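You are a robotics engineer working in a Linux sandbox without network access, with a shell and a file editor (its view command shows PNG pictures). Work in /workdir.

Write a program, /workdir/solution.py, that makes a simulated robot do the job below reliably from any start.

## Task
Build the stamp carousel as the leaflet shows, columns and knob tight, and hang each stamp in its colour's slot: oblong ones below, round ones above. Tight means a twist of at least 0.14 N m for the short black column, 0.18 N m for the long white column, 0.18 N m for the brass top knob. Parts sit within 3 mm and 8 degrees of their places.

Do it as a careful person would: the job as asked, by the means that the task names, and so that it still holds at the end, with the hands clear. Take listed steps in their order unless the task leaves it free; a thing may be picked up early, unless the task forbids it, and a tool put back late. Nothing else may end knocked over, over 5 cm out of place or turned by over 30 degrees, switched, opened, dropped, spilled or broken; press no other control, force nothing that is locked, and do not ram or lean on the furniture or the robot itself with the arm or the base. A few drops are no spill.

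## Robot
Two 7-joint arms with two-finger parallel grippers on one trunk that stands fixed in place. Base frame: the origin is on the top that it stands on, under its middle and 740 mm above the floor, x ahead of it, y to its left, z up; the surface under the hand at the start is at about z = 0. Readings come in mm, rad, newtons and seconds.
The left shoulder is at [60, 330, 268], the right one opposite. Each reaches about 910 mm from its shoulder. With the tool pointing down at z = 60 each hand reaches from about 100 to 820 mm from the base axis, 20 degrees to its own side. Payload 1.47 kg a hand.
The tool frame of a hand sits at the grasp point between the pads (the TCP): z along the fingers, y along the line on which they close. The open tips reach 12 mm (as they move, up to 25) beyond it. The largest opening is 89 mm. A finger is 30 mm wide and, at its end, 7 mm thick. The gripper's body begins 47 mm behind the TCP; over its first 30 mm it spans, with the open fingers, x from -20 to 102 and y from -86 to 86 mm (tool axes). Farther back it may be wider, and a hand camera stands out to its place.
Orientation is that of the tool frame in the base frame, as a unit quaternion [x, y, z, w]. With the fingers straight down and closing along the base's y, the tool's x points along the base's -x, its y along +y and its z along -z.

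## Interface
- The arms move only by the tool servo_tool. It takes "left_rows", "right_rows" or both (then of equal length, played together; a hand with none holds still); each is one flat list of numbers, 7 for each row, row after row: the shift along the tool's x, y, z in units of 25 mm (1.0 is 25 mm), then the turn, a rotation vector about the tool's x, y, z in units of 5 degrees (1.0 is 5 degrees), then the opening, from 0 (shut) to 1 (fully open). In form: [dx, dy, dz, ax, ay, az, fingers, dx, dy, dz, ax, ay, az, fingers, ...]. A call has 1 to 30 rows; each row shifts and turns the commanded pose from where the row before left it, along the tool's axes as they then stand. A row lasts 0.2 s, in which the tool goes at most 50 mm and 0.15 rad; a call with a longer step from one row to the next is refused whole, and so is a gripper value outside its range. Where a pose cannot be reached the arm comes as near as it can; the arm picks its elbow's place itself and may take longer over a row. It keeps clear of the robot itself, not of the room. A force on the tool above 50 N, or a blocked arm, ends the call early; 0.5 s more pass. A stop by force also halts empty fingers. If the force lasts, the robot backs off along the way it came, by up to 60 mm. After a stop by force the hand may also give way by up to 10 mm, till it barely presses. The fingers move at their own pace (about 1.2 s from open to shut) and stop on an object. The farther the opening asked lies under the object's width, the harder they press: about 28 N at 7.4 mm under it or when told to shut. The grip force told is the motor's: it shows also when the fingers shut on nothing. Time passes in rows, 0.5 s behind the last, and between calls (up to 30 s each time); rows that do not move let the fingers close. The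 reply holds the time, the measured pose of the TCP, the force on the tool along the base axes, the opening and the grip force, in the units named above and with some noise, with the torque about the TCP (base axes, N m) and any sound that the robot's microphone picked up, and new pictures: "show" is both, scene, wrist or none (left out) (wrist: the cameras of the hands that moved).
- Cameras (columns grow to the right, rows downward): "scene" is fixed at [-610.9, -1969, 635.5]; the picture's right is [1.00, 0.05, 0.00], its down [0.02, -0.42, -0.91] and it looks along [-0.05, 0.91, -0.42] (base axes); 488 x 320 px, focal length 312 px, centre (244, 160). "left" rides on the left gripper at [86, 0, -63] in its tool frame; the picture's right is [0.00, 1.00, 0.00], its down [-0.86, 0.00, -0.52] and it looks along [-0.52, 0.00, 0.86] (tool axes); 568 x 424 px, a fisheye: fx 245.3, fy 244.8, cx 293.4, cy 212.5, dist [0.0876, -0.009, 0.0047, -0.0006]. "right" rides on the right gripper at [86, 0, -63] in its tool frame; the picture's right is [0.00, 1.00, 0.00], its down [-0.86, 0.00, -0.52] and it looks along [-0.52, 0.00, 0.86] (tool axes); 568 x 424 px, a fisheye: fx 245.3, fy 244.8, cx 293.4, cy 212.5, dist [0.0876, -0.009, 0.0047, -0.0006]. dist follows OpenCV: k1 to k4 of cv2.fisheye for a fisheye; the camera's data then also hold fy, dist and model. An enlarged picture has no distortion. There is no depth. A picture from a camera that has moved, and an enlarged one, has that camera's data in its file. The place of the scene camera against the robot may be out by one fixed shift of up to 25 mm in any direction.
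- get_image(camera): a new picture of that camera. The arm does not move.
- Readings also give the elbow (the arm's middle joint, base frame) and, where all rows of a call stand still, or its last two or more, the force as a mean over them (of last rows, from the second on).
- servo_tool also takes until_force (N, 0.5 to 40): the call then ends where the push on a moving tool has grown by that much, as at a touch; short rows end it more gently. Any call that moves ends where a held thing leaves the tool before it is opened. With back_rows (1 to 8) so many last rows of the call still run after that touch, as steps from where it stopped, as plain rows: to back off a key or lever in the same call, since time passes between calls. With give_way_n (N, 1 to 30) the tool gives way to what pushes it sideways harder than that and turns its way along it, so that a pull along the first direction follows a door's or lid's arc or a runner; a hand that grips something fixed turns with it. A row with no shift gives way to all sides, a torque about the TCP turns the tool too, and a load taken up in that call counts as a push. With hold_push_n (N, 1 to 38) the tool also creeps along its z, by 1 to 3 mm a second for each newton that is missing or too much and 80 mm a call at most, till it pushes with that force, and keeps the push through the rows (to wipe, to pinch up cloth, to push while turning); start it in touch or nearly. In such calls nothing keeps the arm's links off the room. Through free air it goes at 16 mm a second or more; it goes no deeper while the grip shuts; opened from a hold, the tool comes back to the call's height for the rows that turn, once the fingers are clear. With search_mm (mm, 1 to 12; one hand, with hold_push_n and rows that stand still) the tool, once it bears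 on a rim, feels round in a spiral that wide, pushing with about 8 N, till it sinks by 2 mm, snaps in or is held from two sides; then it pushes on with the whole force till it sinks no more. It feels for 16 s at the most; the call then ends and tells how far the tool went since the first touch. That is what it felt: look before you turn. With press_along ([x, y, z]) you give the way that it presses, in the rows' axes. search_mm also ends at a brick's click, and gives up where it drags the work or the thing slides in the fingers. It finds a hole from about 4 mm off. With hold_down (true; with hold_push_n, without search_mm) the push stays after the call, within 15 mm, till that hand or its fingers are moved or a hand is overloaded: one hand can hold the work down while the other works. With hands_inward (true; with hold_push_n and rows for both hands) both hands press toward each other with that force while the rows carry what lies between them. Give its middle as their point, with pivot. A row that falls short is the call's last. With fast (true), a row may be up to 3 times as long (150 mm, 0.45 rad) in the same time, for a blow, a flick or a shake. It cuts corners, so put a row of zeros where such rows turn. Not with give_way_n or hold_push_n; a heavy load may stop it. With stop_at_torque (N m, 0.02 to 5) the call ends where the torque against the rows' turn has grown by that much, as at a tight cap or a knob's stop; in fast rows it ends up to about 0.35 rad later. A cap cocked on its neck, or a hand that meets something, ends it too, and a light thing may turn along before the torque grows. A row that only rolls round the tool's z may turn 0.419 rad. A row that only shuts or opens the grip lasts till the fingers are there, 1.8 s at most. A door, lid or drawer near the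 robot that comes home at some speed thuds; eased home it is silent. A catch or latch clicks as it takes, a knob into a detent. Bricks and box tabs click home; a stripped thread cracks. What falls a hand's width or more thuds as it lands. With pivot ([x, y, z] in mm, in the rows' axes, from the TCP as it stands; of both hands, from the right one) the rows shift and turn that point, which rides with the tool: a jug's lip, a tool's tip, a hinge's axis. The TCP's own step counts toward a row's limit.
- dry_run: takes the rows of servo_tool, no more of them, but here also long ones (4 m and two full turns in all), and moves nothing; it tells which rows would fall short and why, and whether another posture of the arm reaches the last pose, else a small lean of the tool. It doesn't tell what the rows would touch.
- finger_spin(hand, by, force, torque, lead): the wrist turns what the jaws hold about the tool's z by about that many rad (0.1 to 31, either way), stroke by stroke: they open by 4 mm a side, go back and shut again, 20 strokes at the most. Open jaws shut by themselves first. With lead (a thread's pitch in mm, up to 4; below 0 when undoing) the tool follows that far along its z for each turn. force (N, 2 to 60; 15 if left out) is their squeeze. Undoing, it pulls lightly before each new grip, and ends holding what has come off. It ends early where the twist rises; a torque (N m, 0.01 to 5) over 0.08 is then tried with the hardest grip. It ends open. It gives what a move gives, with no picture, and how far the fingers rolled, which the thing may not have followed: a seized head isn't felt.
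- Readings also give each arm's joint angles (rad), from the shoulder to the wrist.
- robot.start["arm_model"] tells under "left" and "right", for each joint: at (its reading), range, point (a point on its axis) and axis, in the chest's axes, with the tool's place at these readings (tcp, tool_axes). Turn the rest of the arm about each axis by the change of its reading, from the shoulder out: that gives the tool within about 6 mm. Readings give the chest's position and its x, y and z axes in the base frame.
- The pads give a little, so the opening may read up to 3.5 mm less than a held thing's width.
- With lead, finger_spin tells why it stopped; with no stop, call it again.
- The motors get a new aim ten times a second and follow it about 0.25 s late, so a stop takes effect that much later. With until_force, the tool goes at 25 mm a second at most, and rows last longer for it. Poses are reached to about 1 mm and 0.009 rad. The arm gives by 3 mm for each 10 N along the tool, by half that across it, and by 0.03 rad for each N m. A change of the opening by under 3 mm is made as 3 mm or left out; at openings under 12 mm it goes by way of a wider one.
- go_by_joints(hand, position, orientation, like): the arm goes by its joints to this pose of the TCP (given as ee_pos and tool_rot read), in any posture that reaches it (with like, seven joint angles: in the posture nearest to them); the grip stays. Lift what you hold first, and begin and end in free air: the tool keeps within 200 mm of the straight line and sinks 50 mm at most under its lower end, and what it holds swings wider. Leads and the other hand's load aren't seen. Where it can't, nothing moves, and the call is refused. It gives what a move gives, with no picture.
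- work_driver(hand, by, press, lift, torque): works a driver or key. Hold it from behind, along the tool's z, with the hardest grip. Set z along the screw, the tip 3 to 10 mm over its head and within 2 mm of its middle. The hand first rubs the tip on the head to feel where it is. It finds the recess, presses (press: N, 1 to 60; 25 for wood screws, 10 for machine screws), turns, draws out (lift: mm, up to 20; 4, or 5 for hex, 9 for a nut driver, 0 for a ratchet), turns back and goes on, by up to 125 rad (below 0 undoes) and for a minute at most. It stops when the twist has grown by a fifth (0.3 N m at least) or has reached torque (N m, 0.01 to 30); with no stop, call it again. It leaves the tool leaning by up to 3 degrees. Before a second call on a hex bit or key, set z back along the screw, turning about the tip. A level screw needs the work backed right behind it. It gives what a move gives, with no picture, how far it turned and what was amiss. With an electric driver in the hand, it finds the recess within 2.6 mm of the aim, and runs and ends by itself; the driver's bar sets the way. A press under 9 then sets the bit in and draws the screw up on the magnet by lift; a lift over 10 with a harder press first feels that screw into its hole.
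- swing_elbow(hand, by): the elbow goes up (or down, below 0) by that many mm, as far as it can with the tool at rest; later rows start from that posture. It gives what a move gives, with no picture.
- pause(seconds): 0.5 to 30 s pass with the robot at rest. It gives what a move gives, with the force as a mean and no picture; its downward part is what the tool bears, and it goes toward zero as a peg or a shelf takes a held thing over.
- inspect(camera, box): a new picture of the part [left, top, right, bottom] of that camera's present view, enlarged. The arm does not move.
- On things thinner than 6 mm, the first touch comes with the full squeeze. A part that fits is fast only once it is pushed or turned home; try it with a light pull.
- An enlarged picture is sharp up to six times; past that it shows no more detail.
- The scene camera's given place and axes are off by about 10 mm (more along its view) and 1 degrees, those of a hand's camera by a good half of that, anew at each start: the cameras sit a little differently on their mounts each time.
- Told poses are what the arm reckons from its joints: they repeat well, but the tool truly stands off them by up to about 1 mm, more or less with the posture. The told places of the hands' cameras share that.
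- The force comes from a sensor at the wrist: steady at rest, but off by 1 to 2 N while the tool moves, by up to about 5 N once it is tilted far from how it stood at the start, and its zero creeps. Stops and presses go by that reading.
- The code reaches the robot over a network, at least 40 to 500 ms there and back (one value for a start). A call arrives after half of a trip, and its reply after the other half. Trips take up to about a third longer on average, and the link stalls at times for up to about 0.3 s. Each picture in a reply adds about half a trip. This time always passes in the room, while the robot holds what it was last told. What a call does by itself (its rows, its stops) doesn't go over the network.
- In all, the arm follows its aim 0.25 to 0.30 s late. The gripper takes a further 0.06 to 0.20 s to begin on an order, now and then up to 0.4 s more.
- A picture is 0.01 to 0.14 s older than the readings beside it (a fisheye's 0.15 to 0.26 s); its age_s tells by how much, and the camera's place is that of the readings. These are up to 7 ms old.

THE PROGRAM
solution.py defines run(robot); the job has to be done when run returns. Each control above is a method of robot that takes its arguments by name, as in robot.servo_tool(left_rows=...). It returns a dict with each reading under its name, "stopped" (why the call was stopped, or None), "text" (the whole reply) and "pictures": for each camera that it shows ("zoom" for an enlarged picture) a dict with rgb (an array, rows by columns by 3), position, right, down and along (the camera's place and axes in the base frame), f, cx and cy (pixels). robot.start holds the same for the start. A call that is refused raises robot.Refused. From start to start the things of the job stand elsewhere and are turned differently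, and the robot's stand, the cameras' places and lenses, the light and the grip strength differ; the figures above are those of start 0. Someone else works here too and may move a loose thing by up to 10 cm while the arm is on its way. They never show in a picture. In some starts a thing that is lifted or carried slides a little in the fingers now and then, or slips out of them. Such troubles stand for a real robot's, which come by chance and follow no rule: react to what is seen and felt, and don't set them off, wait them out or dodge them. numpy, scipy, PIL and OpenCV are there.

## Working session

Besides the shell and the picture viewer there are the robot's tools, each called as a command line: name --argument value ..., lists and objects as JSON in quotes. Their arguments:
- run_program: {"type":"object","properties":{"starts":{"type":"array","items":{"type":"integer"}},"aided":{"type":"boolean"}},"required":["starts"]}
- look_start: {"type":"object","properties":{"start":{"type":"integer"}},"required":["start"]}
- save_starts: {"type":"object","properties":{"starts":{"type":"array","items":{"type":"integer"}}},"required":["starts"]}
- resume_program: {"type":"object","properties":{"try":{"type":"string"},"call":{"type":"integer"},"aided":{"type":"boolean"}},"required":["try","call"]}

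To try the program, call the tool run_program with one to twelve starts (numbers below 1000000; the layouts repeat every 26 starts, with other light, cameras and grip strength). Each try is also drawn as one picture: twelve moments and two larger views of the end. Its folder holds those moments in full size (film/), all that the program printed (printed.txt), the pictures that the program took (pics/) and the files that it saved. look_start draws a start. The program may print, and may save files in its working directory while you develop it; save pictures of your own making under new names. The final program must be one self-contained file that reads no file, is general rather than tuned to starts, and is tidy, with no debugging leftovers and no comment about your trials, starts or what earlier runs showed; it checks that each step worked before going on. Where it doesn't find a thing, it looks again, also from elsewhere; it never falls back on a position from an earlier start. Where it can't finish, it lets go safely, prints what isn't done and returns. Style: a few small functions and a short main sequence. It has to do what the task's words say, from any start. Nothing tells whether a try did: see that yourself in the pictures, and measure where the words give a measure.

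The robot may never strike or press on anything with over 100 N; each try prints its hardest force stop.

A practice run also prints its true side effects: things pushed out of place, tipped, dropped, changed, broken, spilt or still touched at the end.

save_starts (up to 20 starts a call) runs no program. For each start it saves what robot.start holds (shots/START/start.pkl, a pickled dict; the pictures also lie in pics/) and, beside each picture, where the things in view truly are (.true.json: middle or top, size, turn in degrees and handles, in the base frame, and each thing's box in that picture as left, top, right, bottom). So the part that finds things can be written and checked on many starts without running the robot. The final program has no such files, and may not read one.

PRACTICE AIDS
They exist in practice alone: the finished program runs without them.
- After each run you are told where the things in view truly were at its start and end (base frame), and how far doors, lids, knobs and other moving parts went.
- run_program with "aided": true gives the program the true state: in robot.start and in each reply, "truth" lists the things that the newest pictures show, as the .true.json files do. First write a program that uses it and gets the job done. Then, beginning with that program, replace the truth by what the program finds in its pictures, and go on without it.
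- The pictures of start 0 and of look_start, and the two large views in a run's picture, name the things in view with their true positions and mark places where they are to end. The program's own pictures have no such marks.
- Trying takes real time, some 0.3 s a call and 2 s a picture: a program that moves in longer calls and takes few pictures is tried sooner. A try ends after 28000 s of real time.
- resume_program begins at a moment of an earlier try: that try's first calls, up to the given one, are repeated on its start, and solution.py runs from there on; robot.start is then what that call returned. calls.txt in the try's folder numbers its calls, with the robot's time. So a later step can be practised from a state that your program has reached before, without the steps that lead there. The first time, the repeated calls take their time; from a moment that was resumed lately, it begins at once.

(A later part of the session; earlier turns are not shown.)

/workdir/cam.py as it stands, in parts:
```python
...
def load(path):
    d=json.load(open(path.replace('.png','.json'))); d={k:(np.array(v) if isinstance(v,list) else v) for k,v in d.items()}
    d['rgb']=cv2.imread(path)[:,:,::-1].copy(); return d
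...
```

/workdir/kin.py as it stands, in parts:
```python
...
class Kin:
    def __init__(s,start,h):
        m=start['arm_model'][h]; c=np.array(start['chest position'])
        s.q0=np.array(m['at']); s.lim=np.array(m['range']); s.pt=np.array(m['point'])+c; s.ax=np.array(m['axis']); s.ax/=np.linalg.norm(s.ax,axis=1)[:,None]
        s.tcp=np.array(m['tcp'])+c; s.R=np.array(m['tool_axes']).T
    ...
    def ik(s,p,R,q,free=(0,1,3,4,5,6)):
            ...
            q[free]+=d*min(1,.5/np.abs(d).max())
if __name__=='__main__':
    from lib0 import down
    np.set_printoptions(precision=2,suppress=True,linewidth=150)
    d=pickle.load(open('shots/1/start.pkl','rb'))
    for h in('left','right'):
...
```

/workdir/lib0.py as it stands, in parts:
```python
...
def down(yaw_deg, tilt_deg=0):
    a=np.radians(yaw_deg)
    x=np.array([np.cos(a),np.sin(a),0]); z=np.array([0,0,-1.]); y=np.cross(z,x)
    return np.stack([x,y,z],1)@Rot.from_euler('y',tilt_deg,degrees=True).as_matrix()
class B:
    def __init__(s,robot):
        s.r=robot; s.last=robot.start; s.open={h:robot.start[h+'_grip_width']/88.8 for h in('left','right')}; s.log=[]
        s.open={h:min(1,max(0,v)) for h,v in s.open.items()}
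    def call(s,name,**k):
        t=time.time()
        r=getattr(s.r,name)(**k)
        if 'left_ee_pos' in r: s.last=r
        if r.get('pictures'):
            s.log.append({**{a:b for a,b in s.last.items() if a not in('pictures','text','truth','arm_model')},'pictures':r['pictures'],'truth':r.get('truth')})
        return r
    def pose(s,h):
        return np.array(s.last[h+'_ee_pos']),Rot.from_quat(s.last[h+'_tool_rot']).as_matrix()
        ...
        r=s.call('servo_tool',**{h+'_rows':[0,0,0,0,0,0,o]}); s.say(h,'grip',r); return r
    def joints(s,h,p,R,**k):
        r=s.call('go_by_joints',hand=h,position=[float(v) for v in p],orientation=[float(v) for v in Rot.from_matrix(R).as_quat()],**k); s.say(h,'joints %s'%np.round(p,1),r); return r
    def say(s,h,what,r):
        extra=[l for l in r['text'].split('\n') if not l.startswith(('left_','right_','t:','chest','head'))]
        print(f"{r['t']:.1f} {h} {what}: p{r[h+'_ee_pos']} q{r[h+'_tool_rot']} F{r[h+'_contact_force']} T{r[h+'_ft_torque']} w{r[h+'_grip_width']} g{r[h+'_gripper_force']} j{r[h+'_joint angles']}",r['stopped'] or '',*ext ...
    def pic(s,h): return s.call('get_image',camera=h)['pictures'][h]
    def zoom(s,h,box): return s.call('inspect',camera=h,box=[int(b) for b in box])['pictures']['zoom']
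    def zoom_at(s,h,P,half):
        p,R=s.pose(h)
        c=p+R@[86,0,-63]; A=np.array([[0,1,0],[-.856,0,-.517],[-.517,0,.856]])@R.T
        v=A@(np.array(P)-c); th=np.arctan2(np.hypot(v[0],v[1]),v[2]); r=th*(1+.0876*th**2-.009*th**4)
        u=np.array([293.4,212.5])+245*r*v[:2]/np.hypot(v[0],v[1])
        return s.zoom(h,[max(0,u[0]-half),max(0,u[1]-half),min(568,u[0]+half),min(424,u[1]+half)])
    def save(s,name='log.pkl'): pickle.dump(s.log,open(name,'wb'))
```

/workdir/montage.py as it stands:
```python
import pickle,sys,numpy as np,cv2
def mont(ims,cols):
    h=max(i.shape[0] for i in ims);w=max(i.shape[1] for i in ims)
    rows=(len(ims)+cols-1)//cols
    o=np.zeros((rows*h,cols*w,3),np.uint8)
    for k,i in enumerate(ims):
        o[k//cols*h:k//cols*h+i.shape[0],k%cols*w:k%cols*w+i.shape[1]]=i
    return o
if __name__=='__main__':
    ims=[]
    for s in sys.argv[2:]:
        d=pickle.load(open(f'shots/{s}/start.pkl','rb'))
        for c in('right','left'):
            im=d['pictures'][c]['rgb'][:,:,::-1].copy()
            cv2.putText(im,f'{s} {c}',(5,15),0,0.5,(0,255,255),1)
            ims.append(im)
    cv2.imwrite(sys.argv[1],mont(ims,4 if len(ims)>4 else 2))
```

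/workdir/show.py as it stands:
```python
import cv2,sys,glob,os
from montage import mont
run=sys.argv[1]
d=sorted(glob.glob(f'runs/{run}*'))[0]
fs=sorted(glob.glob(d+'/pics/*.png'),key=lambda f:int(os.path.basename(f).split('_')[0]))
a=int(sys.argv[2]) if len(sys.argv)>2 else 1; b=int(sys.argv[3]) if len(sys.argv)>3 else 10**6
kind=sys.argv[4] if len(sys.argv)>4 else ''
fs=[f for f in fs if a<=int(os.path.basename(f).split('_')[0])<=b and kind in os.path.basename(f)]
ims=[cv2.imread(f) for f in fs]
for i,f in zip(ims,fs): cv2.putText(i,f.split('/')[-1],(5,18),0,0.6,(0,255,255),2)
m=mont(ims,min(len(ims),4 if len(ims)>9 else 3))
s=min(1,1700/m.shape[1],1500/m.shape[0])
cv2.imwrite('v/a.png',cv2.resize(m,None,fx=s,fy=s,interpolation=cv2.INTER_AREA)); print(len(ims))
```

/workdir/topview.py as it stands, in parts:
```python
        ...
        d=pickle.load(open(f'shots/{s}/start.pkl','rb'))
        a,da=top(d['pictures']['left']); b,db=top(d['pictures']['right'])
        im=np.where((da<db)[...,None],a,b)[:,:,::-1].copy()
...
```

View /workdir/v/a.png

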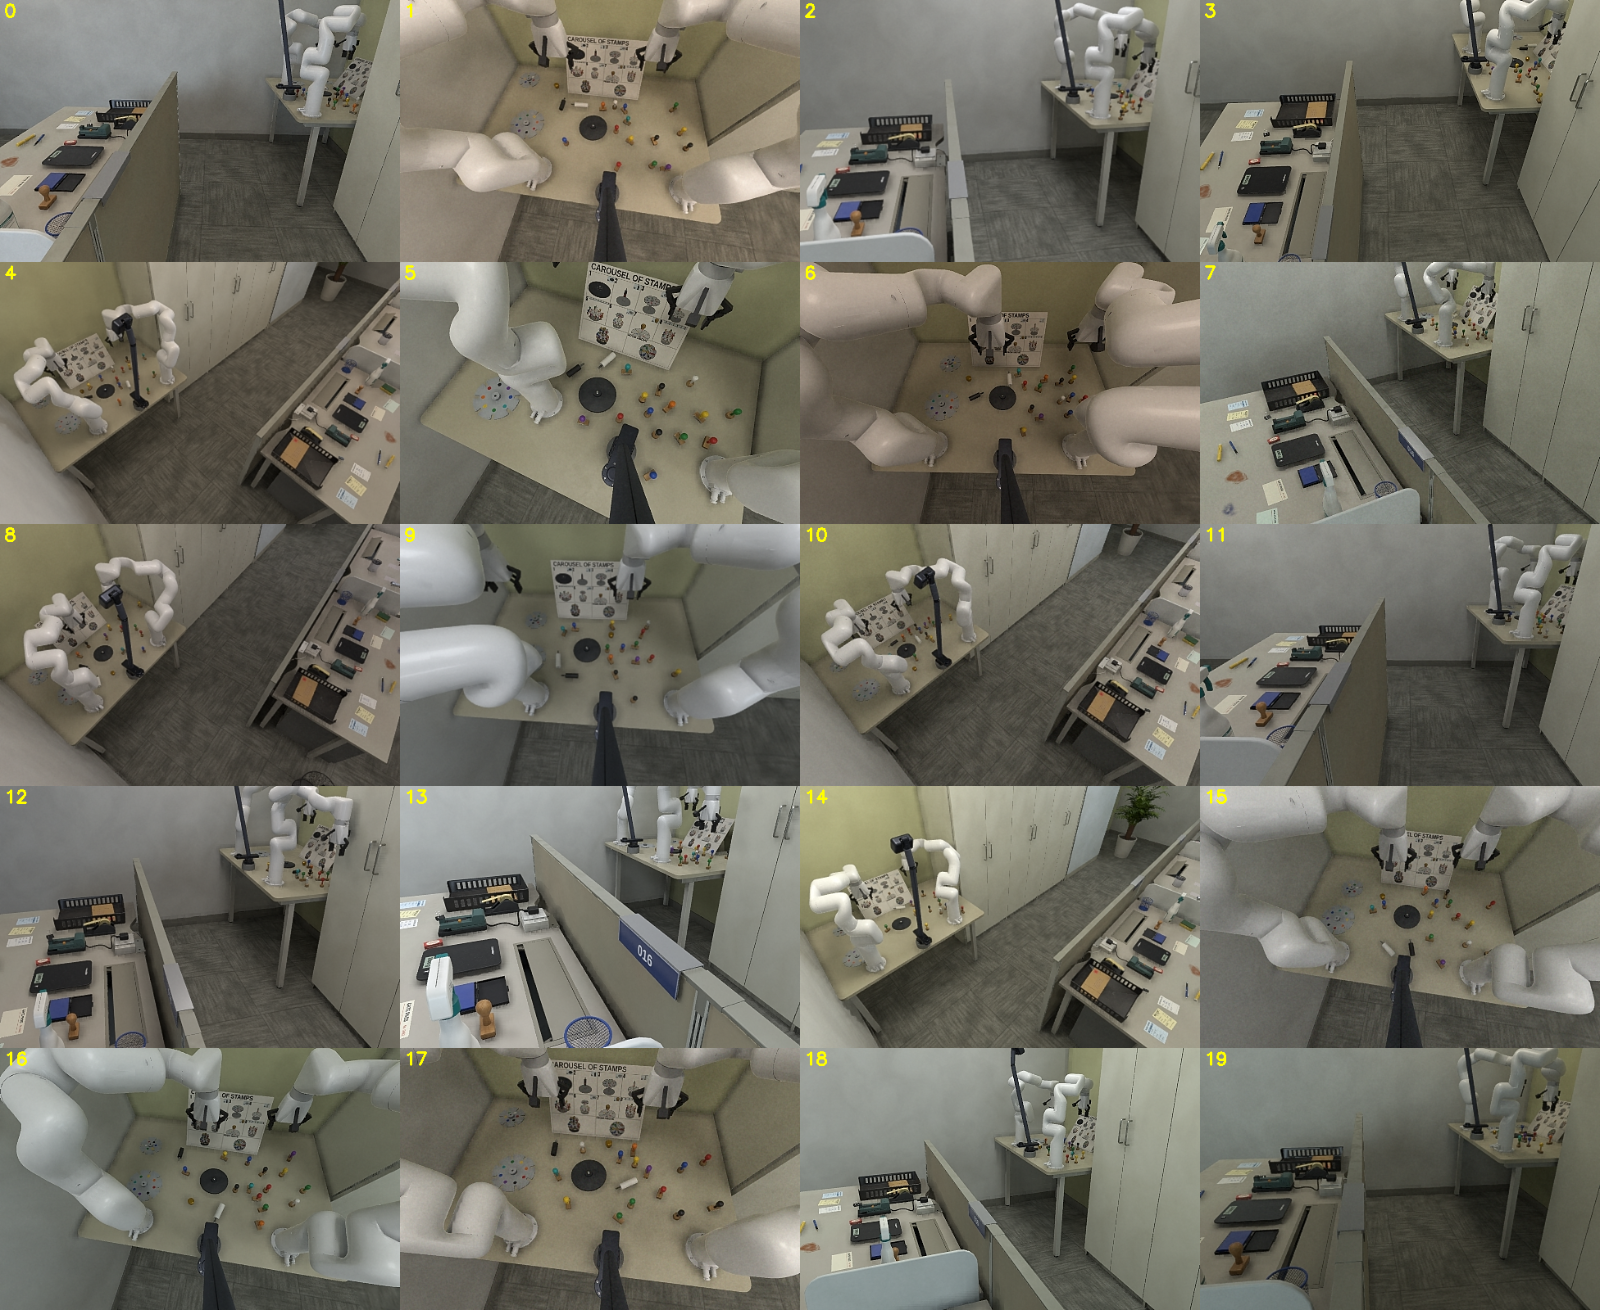

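```bash
cd /workdir; python3 - <<'E'
src=open('kin.py').read().split("if __name__")[0]
lib=open('lib0.py').read()
lib=lib.replace("""    def joints(s,h,p,R,**k):
""","""    def joints(s,h,p,R,**k):
        if 'like' not in k:
            kin=Kin(s.start,h); az=np.arctan2(p[1]-kin.pt[0][1],p[0]-60)*kin.ax[0][2]
            q=kin.ik(np.array(p,float),R,[az,0,0,2,0,1,0]); assert q is not None and ((q>kin.lim[:,0])&(q<kin.lim[:,1])).all(),q
            k['like']=[float(v) for v in q]
""").replace("s.r=robot;","s.r=robot; s.start=robot.start if 'arm_model' in robot.start else START;")
import pickle
d=pickle.load(open('shots/1/start.pkl','rb'))
open('lib1.py','w').write(src+"START="+repr({'arm_model':d['arm_model'],'chest position':d['chest position']})+"\n"+lib)
E
cat > body.py <<'E'
def run(robot):
    b=B(robot)
    t=time.time()
    try:
        L='left';R_='right'
        C=np.array([317,122,0.])
        b.joints(R_,[400,-280,330],down(170))
        for h,az in((L,-39),(R_,60)):
            for z,yaws,off in((150,(-150,-90,-30,30,90,150),0),(270,(120,0,-120),-50)):
                for y in yaws:
                    R=down(az+y)
                    b.joints(h,C+[0,0,z]+R[:,0]*off,R); b.call('pause',seconds=.5); b.pic(h); b.zoom_at(h,C,110 if z<200 else 80)
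            if h==L:
                b.joints(h,C+[0,0,200],down(az))
                p,R=b.pose(h)
                def rel(d,n=1):
                    r=b.call('servo_tool',**{h+'_rows':([*(np.array(d)/25/n),0,0,0,1])*n}); b.say(h,'rel %s'%d,r)
                for d in([0,0,0],[0,0,40],[0,0,0],[0,0,0],[0.5,0,0],[0.5,0,0],[-1,0,0],[0,0.5,0],[0,0.5,0],[0,-1,0],[30,0,0],[-30,0,0],[0,30,0],[0,-30,0],[0,0,-40],[0,0,0]):
                    rel(d); print('   in tool',(R.T@(b.pose(h)[0]-p)).round(2))
                b.joints(L,[400,400,330],down(0))
    finally:
        b.save(); print(time.time()-t)
E
cat lib1.py body.py > solution.py
```

```text
(no output)
```

run_program --starts '[1,27,53]'

```text
start 1: the program ran to its end; ended at 88 s after 91 calls; force stops 0; side effects: none; picture: runs/006_start1/film.png
truly, at the start (base frame, mm): large slotted disc middle [295.0, 473.0, 8.0], turned -118.0 degrees; red oblong stamp middle [123.0, -36.0, 33.0], turned -24.0 degrees; orange oblong stamp middle [442.0, 75.0, 33.0], turned 100.0 degrees; yellow oblong stamp middle [260.0, -85.0, 33.0], turned -120.0 degrees; green oblong stamp middle [491.0, -315.0, 33.0], turned 133.0 degrees; teal oblong stamp middle [370.0, -65.0, 33.0], turned -118.0 degrees; blue oblong stamp middle [447.0, -44.0, 33.0], turned 38.0 degrees; purple oblong stamp middle [143.0, -253.0, 33.0], turned -85.0 degrees; black oblong stamp middle [280.0, -206.0, 33.0], turned 23.0 degrees; small slotted disc middle [613.0, 575.0, 8.0], turned -93.0 degrees; red round stamp middle [310.0, -11.0, 33.0], turned 13.0 degrees; white round stamp middle [464.0, 11.0, 33.0], turned 73.0 degrees; green round stamp middle [149.0, -193.0, 33.0], turned -128.0 degrees; yellow round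 stamp middle [341.0, -339.0, 33.0], turned 155.0 degrees; blue round stamp middle [208.0, 232.0, 33.0], turned -107.0 degrees; black round stamp middle [260.0, -360.0, 33.0], turned 3.0 degrees
truly, at the end (base frame, mm): large slotted disc middle [295.0, 473.0, 8.0], turned -118.0 degrees; red oblong stamp middle [123.0, -36.0, 33.0], turned -24.0 degrees; orange oblong stamp middle [442.0, 75.0, 33.0], turned 100.0 degrees; yellow oblong stamp middle [260.0, -85.0, 33.0], turned -120.0 degrees; green oblong stamp middle [491.0, -315.0, 33.0], turned 133.0 degrees; teal oblong stamp middle [370.0, -65.0, 33.0], turned -118.0 degrees; blue oblong stamp middle [447.0, -44.0, 33.0], turned 38.0 degrees; purple oblong stamp middle [143.0, -253.0, 33.0], turned -85.0 degrees; black oblong stamp middle [280.0, -206.0, 33.0], turned 23.0 degrees; small slotted disc middle [613.0, 575.0, 8.0], turned -93.0 degrees; red round stamp middle [310.0, -11.0, 33.0], turned 13.0 degrees; white round stamp middle [464.0, 11.0, 33.0], turned 73.0 degrees; green round stamp middle [149.0, -193.0, 33.0], turned -128.0 degrees; yellow round stamp middle [341.0, -339.0, 33.0], turned 155.0 degrees; blue round stamp middle [208.0, 232.0, 33.0], turned -107.0 degrees; black round stamp middle [260.0, -360.0, 33.0], turned 3.0 degrees
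9.5 ]
48.1 left rel [0, 0, -40]: p[316.8, 122.4, 200.3] q[0.943, -0.334, 0.001, 0.0] F[0.1, -0.1, 0.1] T[0.01, 0.01, 0.0] w88.8 g0.1 j[0.653, -0.45, 0.024, 2.555, 0.012, 1.035, -0.012]  left joints allow a turn about the tool's z of: [4.014, -3.84]
   in tool [ 0.04 -0.42 -0.6 ]
48.9 left rel [0, 0, 0]: p[316.7, 122.5, 199.8] q[0.943, -0.334, -0.001, -0.001] F[0.0, 0.0, -0.1] T[0.0, -0.01, 0.0] w88.8 g0.0 j[0.653, -0.449, 0.024, 2.553, 0.012, 1.037, -0.012]  left joints allow a turn about the tool's z of: [4.014, -3.84]
   in tool [-0.1  -0.44 -0.1 ]
51.5 left joints [400 400 330]: p[400.0, 400.4, 329.6] q[1.0, -0.003, 0.002, 0.0] F[-0.1, -0.1, 0.0] T[0.0, -0.02, 0.01] w88.8 g0.1 j[-0.192, -0.45, -0.01, 2.182, -0.003, 1.407, -0.206] 
59.2 right joints [317. 122. 150.]: p[316.8, 122.0, 149.4] q[0.708, -0.706, 0.001, 0.002] F[0.0, 0.1, -0.2] T[-0.01, -0.01, 0.01] w88.8 g0.0 j[1.03, 0.251, 0.026, 1.96, -0.009, 0.934, 2.627] 
62.4 right joints [317. 122. 150.]: p[316.9, 121.9, 150.4] q[0.966, -0.257, 0.001, 0.001] F[-0.2, 0.0, -0.4] T[-0.01, -0.04, 0.01] w88.8 g0.1 j[1.021, 0.248, 0.035, 1.962, -0.012, 0.934, 1.583] 
65.6 right joints [317. 122. 150.]: p[317.0, 122.0, 150.0] q[0.966, 0.258, 0.001, 0.001] F[-0.1, 0.0, -0.1] T[0.0, -0.02, 0.01] w88.8 g0.1 j[0.993, 0.248, 0.065, 1.963, -0.023, 0.93, 0.55] 
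68.9 right joints [317. 122. 150.]: p[317.2, 122.0, 150.6] q[0.707, 0.707, 0.001, 0.0] F[0.0, -0.1, 0.0] T[0.01, -0.01, 0.01] w88.8 g0.1 j[1.023, 0.246, 0.033, 1.965, -0.012, 0.929, -0.51] 
72.1 right joints [317. 122. 150.]: p[316.9, 121.7, 149.5] q[0.258, 0.966, 0.001, 0.0] F[-0.3, -0.1, 0.0] T[0.01, -0.05, 0.01] w88.8 g0.0 j[0.984, 0.246, 0.073, 1.967, -0.021, 0.927, -1.552] 
75.3 right joints [317. 122. 150.]: p[316.7, 121.8, 149.9] q[-0.261, 0.965, 0.002, 0.0] F[-0.1, 0.0, -0.1] T[0.01, -0.02, 0.01] w88.8 g0.1 j[1.012, 0.246, 0.042, 1.965, -0.009, 0.929, -2.611] 
77.8 right joints [367. 122. 270.]: p[367.6, 122.3, 269.9] q[0.002, 1.0, -0.002, -0.002] F[-0.2, 0.0, 0.0] T[0.01, -0.04, 0.01] w88.8 g0.1 j[0.986, 0.243, -0.014, 1.614, 0.003, 1.288, -2.168] 
82.3 right joints [292.   78.7 270. ]: p[292.0, 78.4, 269.7] q[0.865, 0.502, 0.003, -0.001] F[-0.3, 0.0, 0.0] T[0.0, -0.05, 0.01] w88.8 g0.0 j[1.068, -0.028, -0.014, 1.953, -0.002, 1.211, 0.005] 
86.8 right joints [292.  165.3 270. ]: p[292.2, 164.9, 269.9] q[0.866, -0.5, -0.001, 0.002] F[-0.5, 0.3, -0.4] T[-0.04, -0.09, 0.01] w88.8 g0.1 j[1.148, 0.241, -0.017, 1.618, 0.007, 1.285, 2.175] 
51.47797703742981

start 27: the program ran to its end; ended at 96 s after 91 calls; force stops 0; side effects: none; picture: runs/006_start27/film.png
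truly, at the start (base frame, mm): large slotted disc middle [295.0, 473.0, 8.0], turned -118.0 degrees; red oblong stamp middle [123.0, -36.0, 33.0], turned -24.0 degrees; orange oblong stamp middle [442.0, 76.0, 33.0], turned 100.0 degrees; yellow oblong stamp middle [260.0, -85.0, 33.0], turned -120.0 degrees; green oblong stamp middle [491.0, -315.0, 33.0], turned 133.0 degrees; teal oblong stamp middle [370.0, -64.0, 33.0], turned -118.0 degrees; blue oblong stamp middle [447.0, -44.0, 33.0], turned 39.0 degrees; purple oblong stamp middle [143.0, -253.0, 33.0], turned -85.0 degrees; black oblong stamp middle [280.0, -206.0, 33.0], turned 23.0 degrees; small slotted disc middle [613.0, 575.0, 8.0], turned -93.0 degrees; red round stamp middle [310.0, -11.0, 33.0], turned 13.0 degrees; white round stamp middle [464.0, 11.0, 33.0], turned 73.0 degrees; green round stamp middle [149.0, -193.0, 33.0], turned -128.0 degrees; yellow round stamp middle [341.0, -339.0, 33.0], turned 155.0 degrees; blue round stamp middle [208.0, 232.0, 33.0], turned -107.0 degrees; black round stamp middle [260.0, -359.0, 33.0], turned 3.0 degrees
truly, at the end (base frame, mm): large slotted disc middle [295.0, 473.0, 8.0], turned -118.0 degrees; red oblong stamp middle [123.0, -36.0, 33.0], turned -24.0 degrees; orange oblong stamp middle [442.0, 76.0, 33.0], turned 100.0 degrees; yellow oblong stamp middle [260.0, -85.0, 33.0], turned -120.0 degrees; green oblong stamp middle [491.0, -315.0, 33.0], turned 133.0 degrees; teal oblong stamp middle [370.0, -64.0, 33.0], turned -118.0 degrees; blue oblong stamp middle [447.0, -44.0, 33.0], turned 39.0 degrees; purple oblong stamp middle [143.0, -253.0, 33.0], turned -85.0 degrees; black oblong stamp middle [280.0, -206.0, 33.0], turned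 23.0 degrees; small slotted disc middle [613.0, 575.0, 8.0], turned -93.0 degrees; red round stamp middle [310.0, -11.0, 33.0], turned 13.0 degrees; white round stamp middle [464.0, 11.0, 33.0], turned 73.0 degrees; green round stamp middle [149.0, -193.0, 33.0], turned -128.0 degrees; yellow round stamp middle [341.0, -339.0, 33.0], turned 155.0 degrees; blue round stamp middle [208.0, 232.0, 33.0], turned -107.0 degrees; black round stamp middle [260.0, -359.0, 33.0], turned 3.0 degrees
 40.  ]
53.0 left rel [0, 0, -40]: p[317.4, 121.7, 200.6] q[0.942, -0.335, 0.0, 0.0] F[0.1, 0.0, 0.2] T[0.0, 0.01, -0.01] w88.8 g0.2 j[0.66, -0.447, 0.021, 2.552, 0.01, 1.037, -0.01]  left joints allow a turn about the tool's z of: [4.014, -3.84]
   in tool [ 0.04  0.22 -0.8 ]
54.0 left rel [0, 0, 0]: p[317.2, 121.9, 200.1] q[0.942, -0.335, -0.002, -0.001] F[0.0, 0.0, -0.1] T[0.01, -0.01, -0.01] w88.8 g0.0 j[0.66, -0.445, 0.019, 2.55, 0.01, 1.038, -0.01]  left joints allow a turn about the tool's z of: [4.014, -3.84]
   in tool [-0.23  0.19 -0.3 ]
56.6 left joints [400 400 330]: p[399.7, 399.2, 329.3] q[1.0, -0.001, 0.001, 0.001] F[0.1, -0.1, 0.2] T[0.01, 0.01, -0.01] w88.8 g0.1 j[-0.192, -0.45, -0.007, 2.182, -0.002, 1.407, -0.201] 
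63.5 right joints [317. 122. 150.]: p[316.3, 122.3, 149.5] q[-0.707, 0.707, 0.001, 0.001] F[-0.4, -0.1, -0.1] T[0.01, -0.05, -0.01] w88.8 g0.0 j[1.031, 0.25, 0.024, 1.963, -0.007, 0.929, 2.632] 
67.2 right joints [317. 122. 150.]: p[317.6, 122.5, 149.7] q[0.966, -0.257, -0.001, 0.001] F[-0.3, -0.2, -0.3] T[0.03, -0.04, -0.01] w88.8 g0.1 j[1.012, 0.251, 0.044, 1.958, -0.01, 0.934, 1.581] 
70.8 right joints [317. 122. 150.]: p[317.2, 121.9, 149.7] q[0.966, 0.259, -0.001, 0.001] F[-0.1, -0.5, -0.2] T[0.08, -0.01, 0.0] w88.8 g0.1 j[0.993, 0.251, 0.065, 1.958, -0.019, 0.935, 0.543] 
74.5 right joints [317. 122. 150.]: p[317.2, 121.9, 149.8] q[0.706, 0.708, -0.001, 0.001] F[-0.3, -0.1, 0.0] T[0.03, -0.04, -0.01] w88.8 g0.1 j[0.969, 0.251, 0.091, 1.96, -0.031, 0.934, -0.497] 
78.2 right joints [317. 122. 150.]: p[316.8, 121.9, 150.2] q[0.259, 0.966, 0.0, 0.001] F[-0.1, -0.4, -0.2] T[0.06, -0.01, 0.0] w88.8 g0.1 j[0.99, 0.248, 0.07, 1.962, -0.023, 0.932, -1.548] 
81.8 right joints [317. 122. 150.]: p[317.3, 122.2, 150.1] q[-0.258, 0.966, 0.0, 0.0] F[-0.1, -0.3, 0.0] T[0.05, -0.02, 0.01] w88.8 g0.0 j[1.018, 0.25, 0.038, 1.96, -0.01, 0.932, -2.602] 
84.8 right joints [367. 122. 270.]: p[367.1, 121.2, 269.9] q[0.001, 1.0, -0.002, 0.0] F[0.0, -0.1, 0.2] T[0.03, 0.01, 0.0] w88.8 g0.1 j[0.988, 0.239, -0.016, 1.621, 0.002, 1.286, -2.169] 
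89.8 right joints [292.   78.7 270. ]: p[291.5, 79.3, 269.8] q[0.865, 0.501, 0.001, 0.0] F[-0.2, -0.2, -0.2] T[0.03, -0.01, 0.0] w88.8 g0.0 j[1.07, -0.023, -0.014, 1.946, -0.003, 1.216, 0.007] 
94.7 right joints [292.  165.3 270. ]: p[291.8, 165.3, 269.9] q[0.866, -0.499, 0.0, 0.001] F[-0.1, -0.5, -0.1] T[0.06, -0.01, -0.01] w88.8 g0.1 j[1.148, 0.241, -0.019, 1.618, 0.005, 1.285, 2.175] 
56.339532136917114

start 53: the program ran to its end; ended at 111 s after 91 calls; force stops 0; side effects: none; picture: runs/006_start53/film.png
truly, at the start (base frame, mm): large slotted disc middle [295.0, 473.0, 8.0], turned -118.0 degrees; red oblong stamp middle [123.0, -36.0, 33.0], turned -24.0 degrees; orange oblong stamp middle [442.0, 75.0, 33.0], turned 100.0 degrees; yellow oblong stamp middle [260.0, -85.0, 33.0], turned -120.0 degrees; green oblong stamp middle [491.0, -315.0, 33.0], turned 133.0 degrees; teal oblong stamp middle [370.0, -65.0, 33.0], turned -118.0 degrees; blue oblong stamp middle [447.0, -44.0, 33.0], turned 38.0 degrees; purple oblong stamp middle [143.0, -253.0, 33.0], turned -85.0 degrees; black oblong stamp middle [280.0, -206.0, 33.0], turned 23.0 degrees; small slotted disc middle [613.0, 575.0, 8.0], turned -93.0 degrees; red round stamp middle [310.0, -11.0, 33.0], turned 13.0 degrees; white round stamp middle [464.0, 11.0, 33.0], turned 73.0 degrees; green round stamp middle [149.0, -193.0, 33.0], turned -128.0 degrees; yellow round stamp middle [341.0, -339.0, 33.0], turned 155.0 degrees; blue round stamp middle [208.0, 232.0, 33.0], turned -107.0 degrees; black round stamp middle [260.0, -360.0, 33.0], turned 3.0 degrees
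truly, at the end (base frame, mm): large slotted disc middle [295.0, 473.0, 8.0], turned -118.0 degrees; red oblong stamp middle [123.0, -36.0, 33.0], turned -24.0 degrees; orange oblong stamp middle [442.0, 75.0, 33.0], turned 100.0 degrees; yellow oblong stamp middle [260.0, -85.0, 33.0], turned -120.0 degrees; green oblong stamp middle [491.0, -315.0, 33.0], turned 133.0 degrees; teal oblong stamp middle [370.0, -65.0, 33.0], turned -118.0 degrees; blue oblong stamp middle [447.0, -44.0, 33.0], turned 38.0 degrees; purple oblong stamp middle [143.0, -253.0, 33.0], turned -85.0 degrees; black oblong stamp middle [280.0, -206.0, 33.0], turned 23.0 degrees; small slotted disc middle [613.0, 575.0, 8.0], turned -93.0 degrees; red round stamp middle [310.0, -11.0, 33.0], turned 13.0 degrees; white round stamp middle [464.0, 11.0, 33.0], turned 73.0 degrees; green round stamp middle [149.0, -193.0, 33.0], turned -128.0 degrees; yellow round stamp middle [341.0, -339.0, 33.0], turned 155.0 degrees; blue round stamp middle [208.0, 232.0, 33.0], turned -107.0 degrees; black round stamp middle [260.0, -360.0, 33.0], turned 3.0 degrees
ool [-2.00e-02  1.80e-01  4.07e+01]
61.4 left rel [0, 0, -40]: p[316.7, 122.0, 200.3] q[0.943, -0.334, 0.0, 0.0] F[-0.4, 0.2, 0.1] T[-0.03, -0.06, 0.0] w88.7 g0.0 j[0.661, -0.449, 0.017, 2.553, 0.009, 1.037, -0.007]  left joints allow a turn about the tool's z of: [4.014, -3.84]
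   in tool [-0.09  0.2  -0.2 ]
62.4 left rel [0, 0, 0]: p[317.2, 122.0, 200.2] q[0.943, -0.334, -0.001, 0.0] F[-0.3, 0.0, 0.3] T[0.0, -0.04, 0.0] w88.7 g0.0 j[0.661, -0.445, 0.017, 2.552, 0.009, 1.038, -0.009]  left joints allow a turn about the tool's z of: [4.014, -3.84]
   in tool [ 0.3  -0.11 -0.1 ]
65.2 left joints [400 400 330]: p[400.2, 399.3, 329.2] q[1.0, -0.001, 0.001, 0.0] F[-0.2, -0.4, 0.3] T[0.04, -0.04, 0.0] w88.7 g0.0 j[-0.19, -0.449, -0.009, 2.182, -0.003, 1.407, -0.199] 
72.3 right joints [317. 122. 150.]: p[317.1, 122.2, 149.2] q[-0.706, 0.708, -0.002, -0.001] F[0.3, 0.0, 0.1] T[0.01, 0.05, 0.01] w88.7 g0.2 j[1.037, 0.251, 0.021, 1.96, -0.01, 0.934, 2.634] 
76.7 right joints [317. 122. 150.]: p[316.5, 122.3, 150.5] q[0.966, -0.259, 0.002, 0.0] F[0.2, 0.0, 0.0] T[0.0, 0.04, 0.0] w88.7 g0.1 j[1.005, 0.248, 0.056, 1.963, -0.021, 0.93, 1.595] 
80.9 right joints [317. 122. 150.]: p[316.7, 122.2, 150.0] q[0.966, 0.26, 0.002, 0.0] F[0.1, 0.0, 0.0] T[0.0, 0.01, 0.0] w88.7 g0.1 j[1.031, 0.248, 0.024, 1.965, -0.009, 0.927, 0.536] 
85.2 right joints [317. 122. 150.]: p[316.9, 122.0, 149.7] q[0.708, 0.706, 0.001, -0.001] F[0.3, 0.1, 0.3] T[-0.01, 0.05, 0.0] w88.7 g0.1 j[0.986, 0.248, 0.072, 1.965, -0.019, 0.927, -0.501] 
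89.4 right joints [317. 122. 150.]: p[316.8, 121.8, 149.4] q[0.259, 0.966, 0.0, -0.002] F[-0.1, 0.4, 0.1] T[-0.05, 0.01, 0.01] w88.7 g0.0 j[1.021, 0.25, 0.033, 1.963, -0.005, 0.93, -1.56] 
93.7 right joints [317. 122. 150.]: p[316.6, 122.2, 150.1] q[-0.259, 0.966, 0.001, -0.001] F[-0.1, 0.2, 0.2] T[-0.04, -0.01, 0.0] w88.7 g0.0 j[0.983, 0.25, 0.077, 1.96, -0.019, 0.934, -2.597] 
97.3 right joints [367. 122. 270.]: p[367.0, 122.0, 270.2] q[-0.001, 1.0, 0.002, 0.0] F[0.0, -0.1, 0.1] T[0.02, 0.01, 0.0] w88.7 g0.0 j[0.955, 0.236, 0.021, 1.627, -0.002, 1.278, -2.168] 
102.9 right joints [292.   78.7 270. ]: p[291.7, 78.6, 270.2] q[0.865, 0.502, 0.001, -0.001] F[0.0, 0.1, 0.4] T[-0.01, 0.0, 0.01] w88.7 g0.1 j[1.037, -0.026, 0.017, 1.95, 0.0, 1.216, 0.003] 
108.4 right joints [292.  165.3 270. ]: p[292.0, 165.6, 269.8] q[0.866, -0.499, -0.001, 0.003] F[-0.2, -0.2, 0.5] T[0.05, -0.03, 0.0] w88.7 g0.1 j[1.122, 0.244, 0.01, 1.613, 0.0, 1.288, 2.178] 
59.99666452407837
```

```bash
cd /workdir; grep -h "in tool" runs/006_start1/printed.txt | tr '\n' ' '; echo; grep -h "in tool" runs/006_start27/printed.txt| tr '\n' ' '; echo; python3 show.py 006_start27 1 36
```

```text
   in tool [ 0.01 -0.14 -0.1 ]    in tool [-2.00e-02 -1.40e-01  4.02e+01]    in tool [ 0.12 -0.13 39.9 ]    in tool [ 0.2  -0.19 39.9 ]    in tool [ 0.2  -0.19 39.9 ]    in tool [ 1.76 -0.17 39.8 ]    in tool [ 0.23 -0.47 39.8 ]    in tool [ 0.37 -0.46 39.8 ]    in tool [ 0.46  1.4  39.8 ]    in tool [ 0.21 -0.33 39.9 ]    in tool [30.01 -0.4  40.08]    in tool [ 0.23 -0.47 39.4 ]    in tool [ 0.58 29.99 39.54]    in tool [ 0.04 -0.71 39.5 ]    in tool [ 0.04 -0.42 -0.6 ]    in tool [-0.1  -0.44 -0.1 ] 
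   in tool [-0.  -0.  -0.1]    in tool [-0.61  0.79 39.9 ]    in tool [-0.54  0.73 39.7 ]    in tool [-0.54  0.73 39.8 ]    in tool [ 0.27 -0.18 39.8 ]    in tool [ 0.81  0.8  39.8 ]    in tool [ 0.25 -0.04 39.8 ]    in tool [-0.46  0.67 39.9 ]    in tool [-0.38  0.6  39.9 ]    in tool [-0.38  0.6  39.9 ]    in tool [30.02  0.17 39.67]    in tool [-0.44  0.53 39.9 ]    in tool [-0.68 30.58 39.79]    in tool [-0.41  0.24 40.  ]    in tool [ 0.04  0.22 -0.8 ]    in tool [-0.23  0.19 -0.3 ] 
14
```

View /workdir/v/a.png

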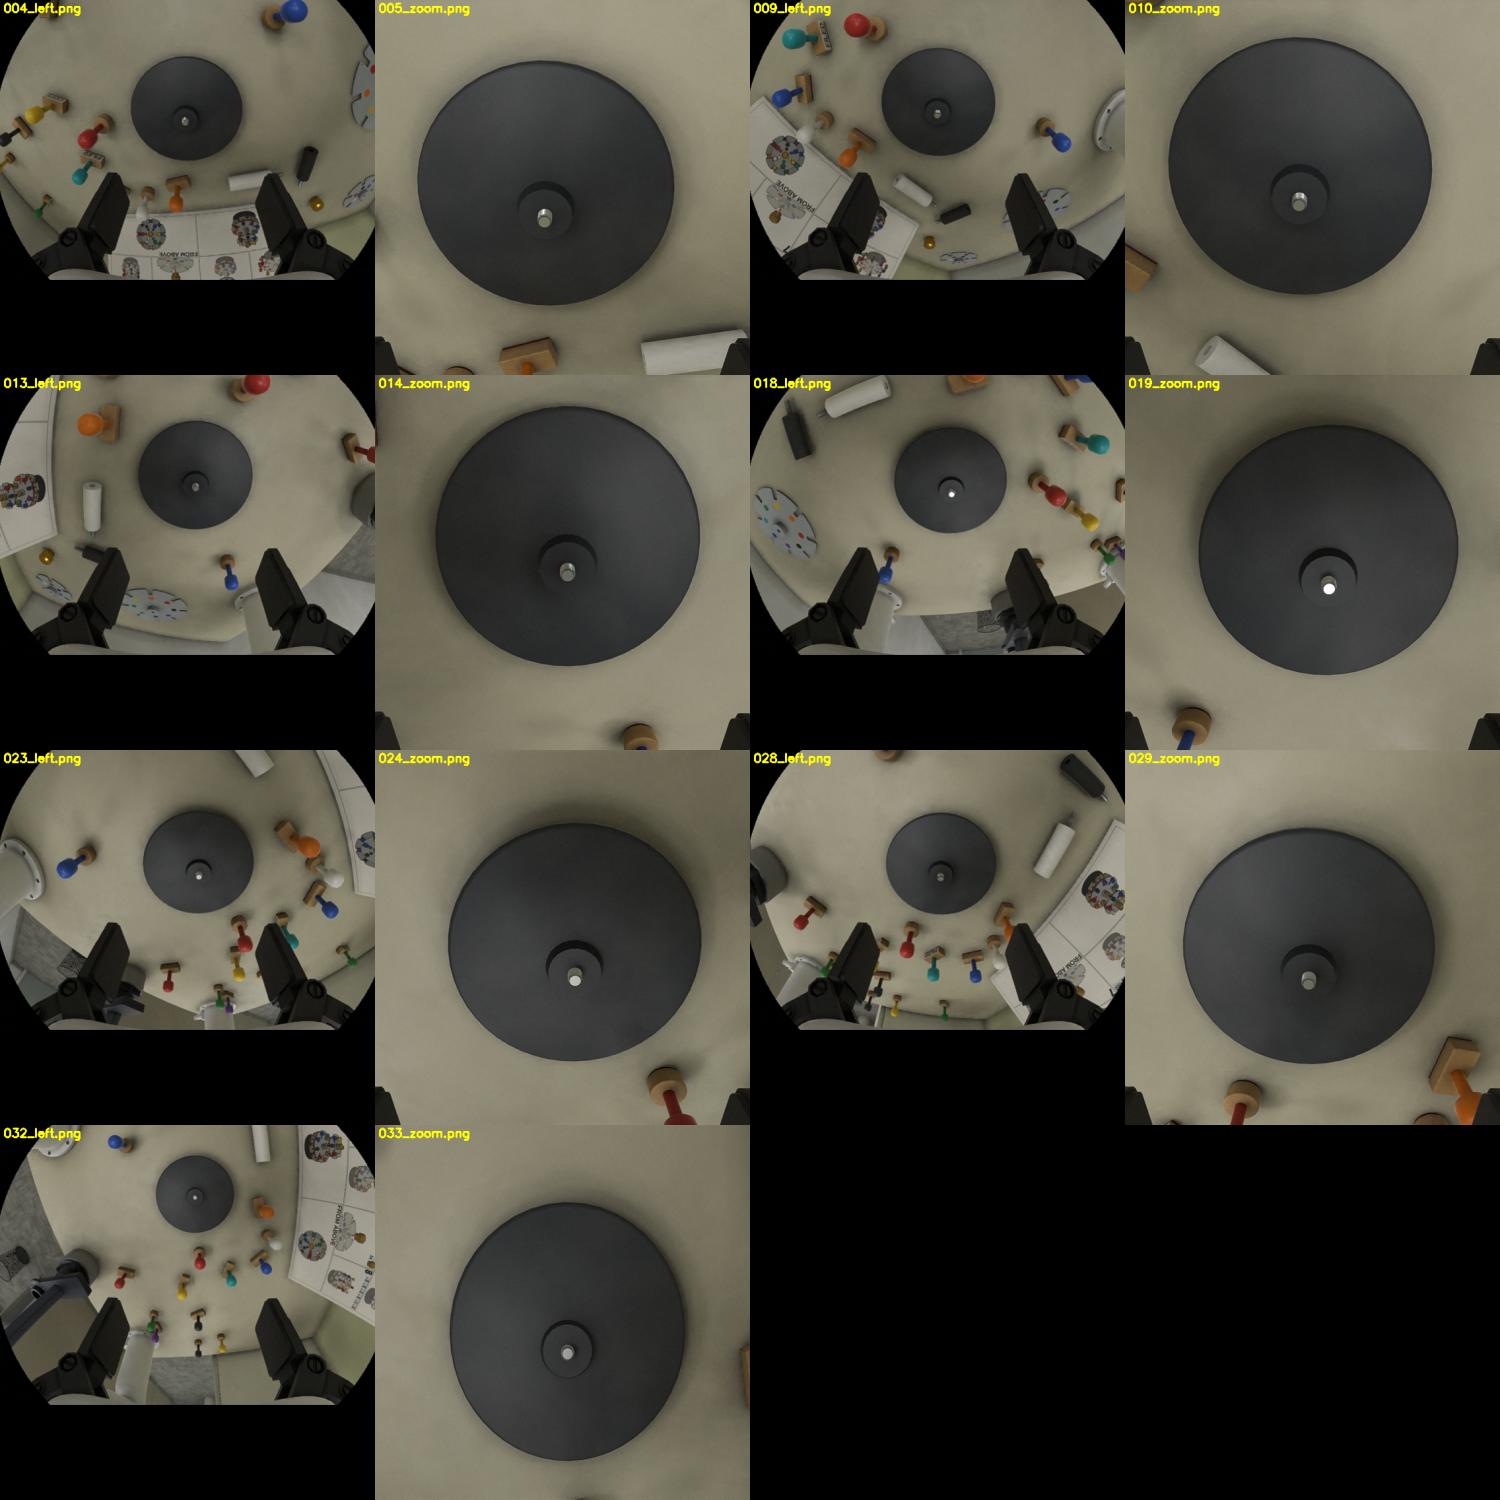

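```bash
cd /workdir; cat > vis0.py <<'E'
import numpy as np, cv2, pickle
from scipy.spatial.transform import Rotation as Rot
from scipy.optimize import least_squares
from scipy.ndimage import map_coordinates
class View:
    def __init__(s,p,fix=None):
        s.p=p; s.rgb=p['rgb'].astype(np.float32); s.A0=np.array([p['right'],p['down'],p['along']],float); s.c0=np.array(p['position'],float)
        s.set(np.zeros(10) if fix is None else fix)
    def set(s,fix):
        s.fix=fix; s.c=s.c0+s.A0.T@fix[:3]; s.A=Rot.from_rotvec(np.radians(fix[3:6])).as_matrix()@s.A0; return s
    def project(s,P):
        p=s.p; v=(np.atleast_2d(P)-s.c)@s.A.T
        if 'dist' in p:
            r=np.hypot(v[:,0],v[:,1])+1e-9; th=np.arctan2(r,v[:,2]); k=p['dist']
            d=th*(1+(k[0]+s.fix[9]/100)*th**2+k[1]*th**4+k[2]*th**6+k[3]*th**8)/r
        else: d=1/v[:,2]
        d=d*(1+s.fix[6]/100)
        return np.stack([p['cx']+s.fix[7]+p['f']*d*v[:,0],p['cy']+s.fix[8]+p.get('fy',p['f'])*d*v[:,1]],1)
    def outline(s,P,n=60):
        ax=P.mean(0)-s.c; ax/=np.linalg.norm(ax); u=np.cross(ax,s.A[1]); u/=np.linalg.norm(u); w=np.cross(ax,u)
        d=P-s.c; g=np.stack([d@u,d@w],1)/(d@ax)[:,None]
        h=cv2.convexHull((g*1000).astype(np.float32),returnPoints=False)[:,0]; h=np.r_[h,h[0]]
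        L=np.r_[0,np.cumsum(np.linalg.norm(np.diff(g[h],axis=0),axis=1))]
        t=(np.arange(n)+.5)/n*L[-1]
        at=lambda t:np.stack([np.interp(t,L,P[h,k],period=L[-1]) for k in range(3)],1)
        Q=at(t); tan=s.project(at(t+L[-1]/200))-s.project(at(t-L[-1]/200))
        N=np.stack([tan[:,1],-tan[:,0]],1); N/=np.linalg.norm(N,axis=1)[:,None]
        N*=np.sign(((s.project(Q)-s.project(P.mean(0)))*N).sum(1))[:,None]
        return Q,N
    def edges(s,uv,N,reach):
        t=np.arange(-reach,reach+.01,.5); X=(uv[:,None]+t[None,:,None]*N[:,None]).astype(np.float32)
        c=cv2.remap(s.rgb,X[...,0],X[...,1],cv2.INTER_CUBIC)
        g=np.linalg.norm(c[:,2:]-c[:,:-2],axis=2); k=g[:,1:-1].argmax(1)+1; i=np.arange(len(k))
        a,b,d=g[i,k-1],g[i,k],g[i,k+1]; off=np.clip(.5*(a-d)/(a-2*b+d-1e-6),-1,1)
        return uv+N*(t[k+1]+off*.5)[:,None],b
def rings(profile,n=48):
    a=np.arange(n)*2*np.pi/n
    return np.concatenate([np.stack([r*np.cos(a),r*np.sin(a),np.full(n,z)],1) for r,z in profile])
E
cat > ba.py <<'E'
from vis0 import *
import sys
np.set_printoptions(precision=2,suppress=True,linewidth=170)
for s in (1,27,53):
  log=pickle.load(open(f'runs/006_start{s}/log.pkl','rb'))
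  for hi,h in enumerate(('left','right')):
    fish=[View(l['pictures'][h]) for l in log if h in l['pictures']]
    zoom=[View(l['pictures']['zoom']) for l in log if 'zoom' in l['pictures']][hi*9:hi*9+9]
    for name,views,free in(('fish6',fish,6),('fish7',fish,7),('fish9',fish,9),('zoom6',zoom,6),('zoom7',zoom,7)):
        x=np.r_[317,122,75,6,np.zeros(10)]
        for reach in (14,6,3,3):
            obs=[]
            for v in views:
                v.set(x[4:]); Q,N=v.outline(rings([(x[2],0),(x[2],x[3])])+[x[0],x[1],0],100)
                e,g=v.edges(v.project(Q),N,reach*(2.5 if name[0]=='z' else 1)); obs.append(((Q-[x[0],x[1],0])/[x[2],x[2],x[3]],N,e))
            def res(y):
                z=np.r_[y,np.zeros(10-free)]
                return np.concatenate([((v.set(z[4:]).project(U*[z[2],z[2],z[3]]+[z[0],z[1],0])-e)*N).sum(1)*245/v.p['f'] for v,(U,N,e) in zip(views,obs)])
            r=least_squares(res,x[:4+free],loss='soft_l1',f_scale=.3); x[:4+free]=r.x
        print(s,h,name,x,'rms %.3f'%np.sqrt(np.mean(r.fun**2)))
E
python3 ba.py
```

```text
1 left fish6 [319.04 110.72  74.62   5.44  -3.43  -3.85   0.11   0.22  -0.22   0.44   0.     0.     0.     0.  ] rms 0.210
1 left fish7 [319.03 110.74  74.49   4.77  -3.36  -3.29  -0.28   0.01  -0.2    0.42   0.62   0.     0.     0.  ] rms 0.210
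1 left fish9 [319.08 110.68  74.93   4.81  -3.83  -3.56  -2.33  -1.48   0.54   0.7    1.14  -3.93  -7.09   0.  ] rms 0.208
1 left zoom6 [319.04 110.7   74.65   5.28  -3.77  -3.98   0.25   0.13  -0.23   0.56   0.     0.     0.     0.  ] rms 0.192
1 left zoom7 [319.04 110.7   74.6    4.83  -3.82  -3.47  -0.74  -0.02  -0.24   0.57   0.74   0.     0.     0.  ] rms 0.190
1 right fish6 [317.29 111.4   74.59   7.46  -2.12   3.2   12.32  -0.31  -0.18  -0.51   0.     0.     0.     0.  ] rms 0.189
1 right fish7 [317.28 111.44  74.32  -4.88  -2.18   0.96  17.13  -0.71  -0.18  -0.52   1.14   0.     0.     0.  ] rms 0.173
1 right fish9 [317.32 111.34  74.98   4.93  -2.47   3.26  10.24  -2.93   0.24  -0.34   1.89  -2.39 -10.45   0.  ] rms 0.167
1 right zoom6 [317.29 111.38  74.69   6.51  -2.27   2.77  13.03  -0.41  -0.13  -0.46   0.     0.     0.     0.  ] rms 0.148
1 right zoom7 [317.29 111.38  74.61   4.8   -2.32   3.12  12.4   -0.69  -0.14  -0.46   1.24   0.     0.     0.  ] rms 0.139
27 left fish6 [318.74 111.41  74.64   6.46   1.23   1.52  10.36   0.15   0.09   0.06   0.     0.     0.     0.  ] rms 0.198
27 left fish7 [318.74 111.4   74.65   6.59   1.24   1.5   10.36   0.18   0.09   0.06  -0.07   0.     0.     0.  ] rms 0.199
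27 left fish9 [318.74 111.42  74.55   6.77   1.23   1.67  10.58   0.52   0.09   0.06  -0.18  -0.01   1.63   0.  ] rms 0.198
27 left zoom6 [318.78 111.39  74.69   5.62   0.82   1.12  11.07   0.06   0.06   0.17   0.     0.     0.     0.  ] rms 0.132
27 left zoom7 [318.78 111.39  74.69   5.66   0.83   1.12  11.07   0.07   0.06   0.17  -0.02   0.     0.     0.  ] rms 0.132
27 right fish6 [317.63 111.25  74.61   5.57   2.03 -11.14  -3.84   0.42  -0.16   0.65   0.     0.     0.     0.  ] rms 0.214
27 right fish7 [317.64 111.26  74.55   5.41   1.96 -10.87  -4.18   0.33  -0.17   0.66   0.27   0.     0.     0.  ] rms 0.215
27 right fish9 [317.61 111.28  74.41   5.17   2.21 -10.81  -3.23   0.84  -0.58   0.53   0.07   2.09   2.41   0.  ] rms 0.213
27 right zoom6 [317.66 111.3   74.7   48.27   1.66  10.92 -40.64   0.33  -0.17   0.76   0.     0.     0.     0.  ] rms 0.744
27 right zoom7 [317.65 111.28  74.77  36.98   1.64   4.04 -29.32   0.54  -0.17   0.76  -0.88   0.     0.     0.  ] rms 0.731
53 left fish6 [317.1  112.15  74.64   4.79  -5.26  -0.83   2.85   0.08  -0.87   0.15   0.     0.     0.     0.  ] rms 0.212
53 left fish7 [317.1  112.19  74.45   3.7   -5.32  -0.2    2.55  -0.2   -0.88   0.17   0.82   0.     0.     0.  ] rms 0.214
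53 left fish9 [317.12 112.15  74.67   3.86  -5.52  -0.29   1.46  -0.97  -0.49   0.3    1.09  -2.02  -3.65   0.  ] rms 0.213
53 left zoom6 [317.08 112.11  74.72   4.09  -5.13  -1.2    3.34  -0.01  -0.74   0.16   0.     0.     0.     0.  ] rms 0.183
53 left zoom7 [317.08 112.11  74.68   3.7   -5.2   -0.69   2.37  -0.17  -0.76   0.17   0.72   0.     0.     0.  ] rms 0.183
53 right fish6 [318.16 111.45  74.65   5.94   5.47  -3.93   1.4   -0.13  -0.59  -0.6    0.     0.     0.     0.  ] rms 0.196
53 right fish7 [318.16 111.48  74.53   5.21   5.39  -3.46   1.14  -0.33  -0.61  -0.58   0.56   0.     0.     0.  ] rms 0.194
53 right fish9 [318.13 111.4   74.97   5.26   5.89  -3.55  -1.38  -1.96  -1.35  -0.86   1.28   3.92  -7.56   0.  ] rms 0.191
53 right zoom6 [318.13 111.43  74.8    5.49   5.24  -4.18   1.5   -0.21  -0.57  -0.52   0.     0.     0.     0.  ] rms 0.190
53 right zoom7 [318.13 111.43  74.76   5.15   5.36  -3.54   0.19  -0.38  -0.54  -0.54   0.84   0.     0.     0.  ] rms 0.188
```

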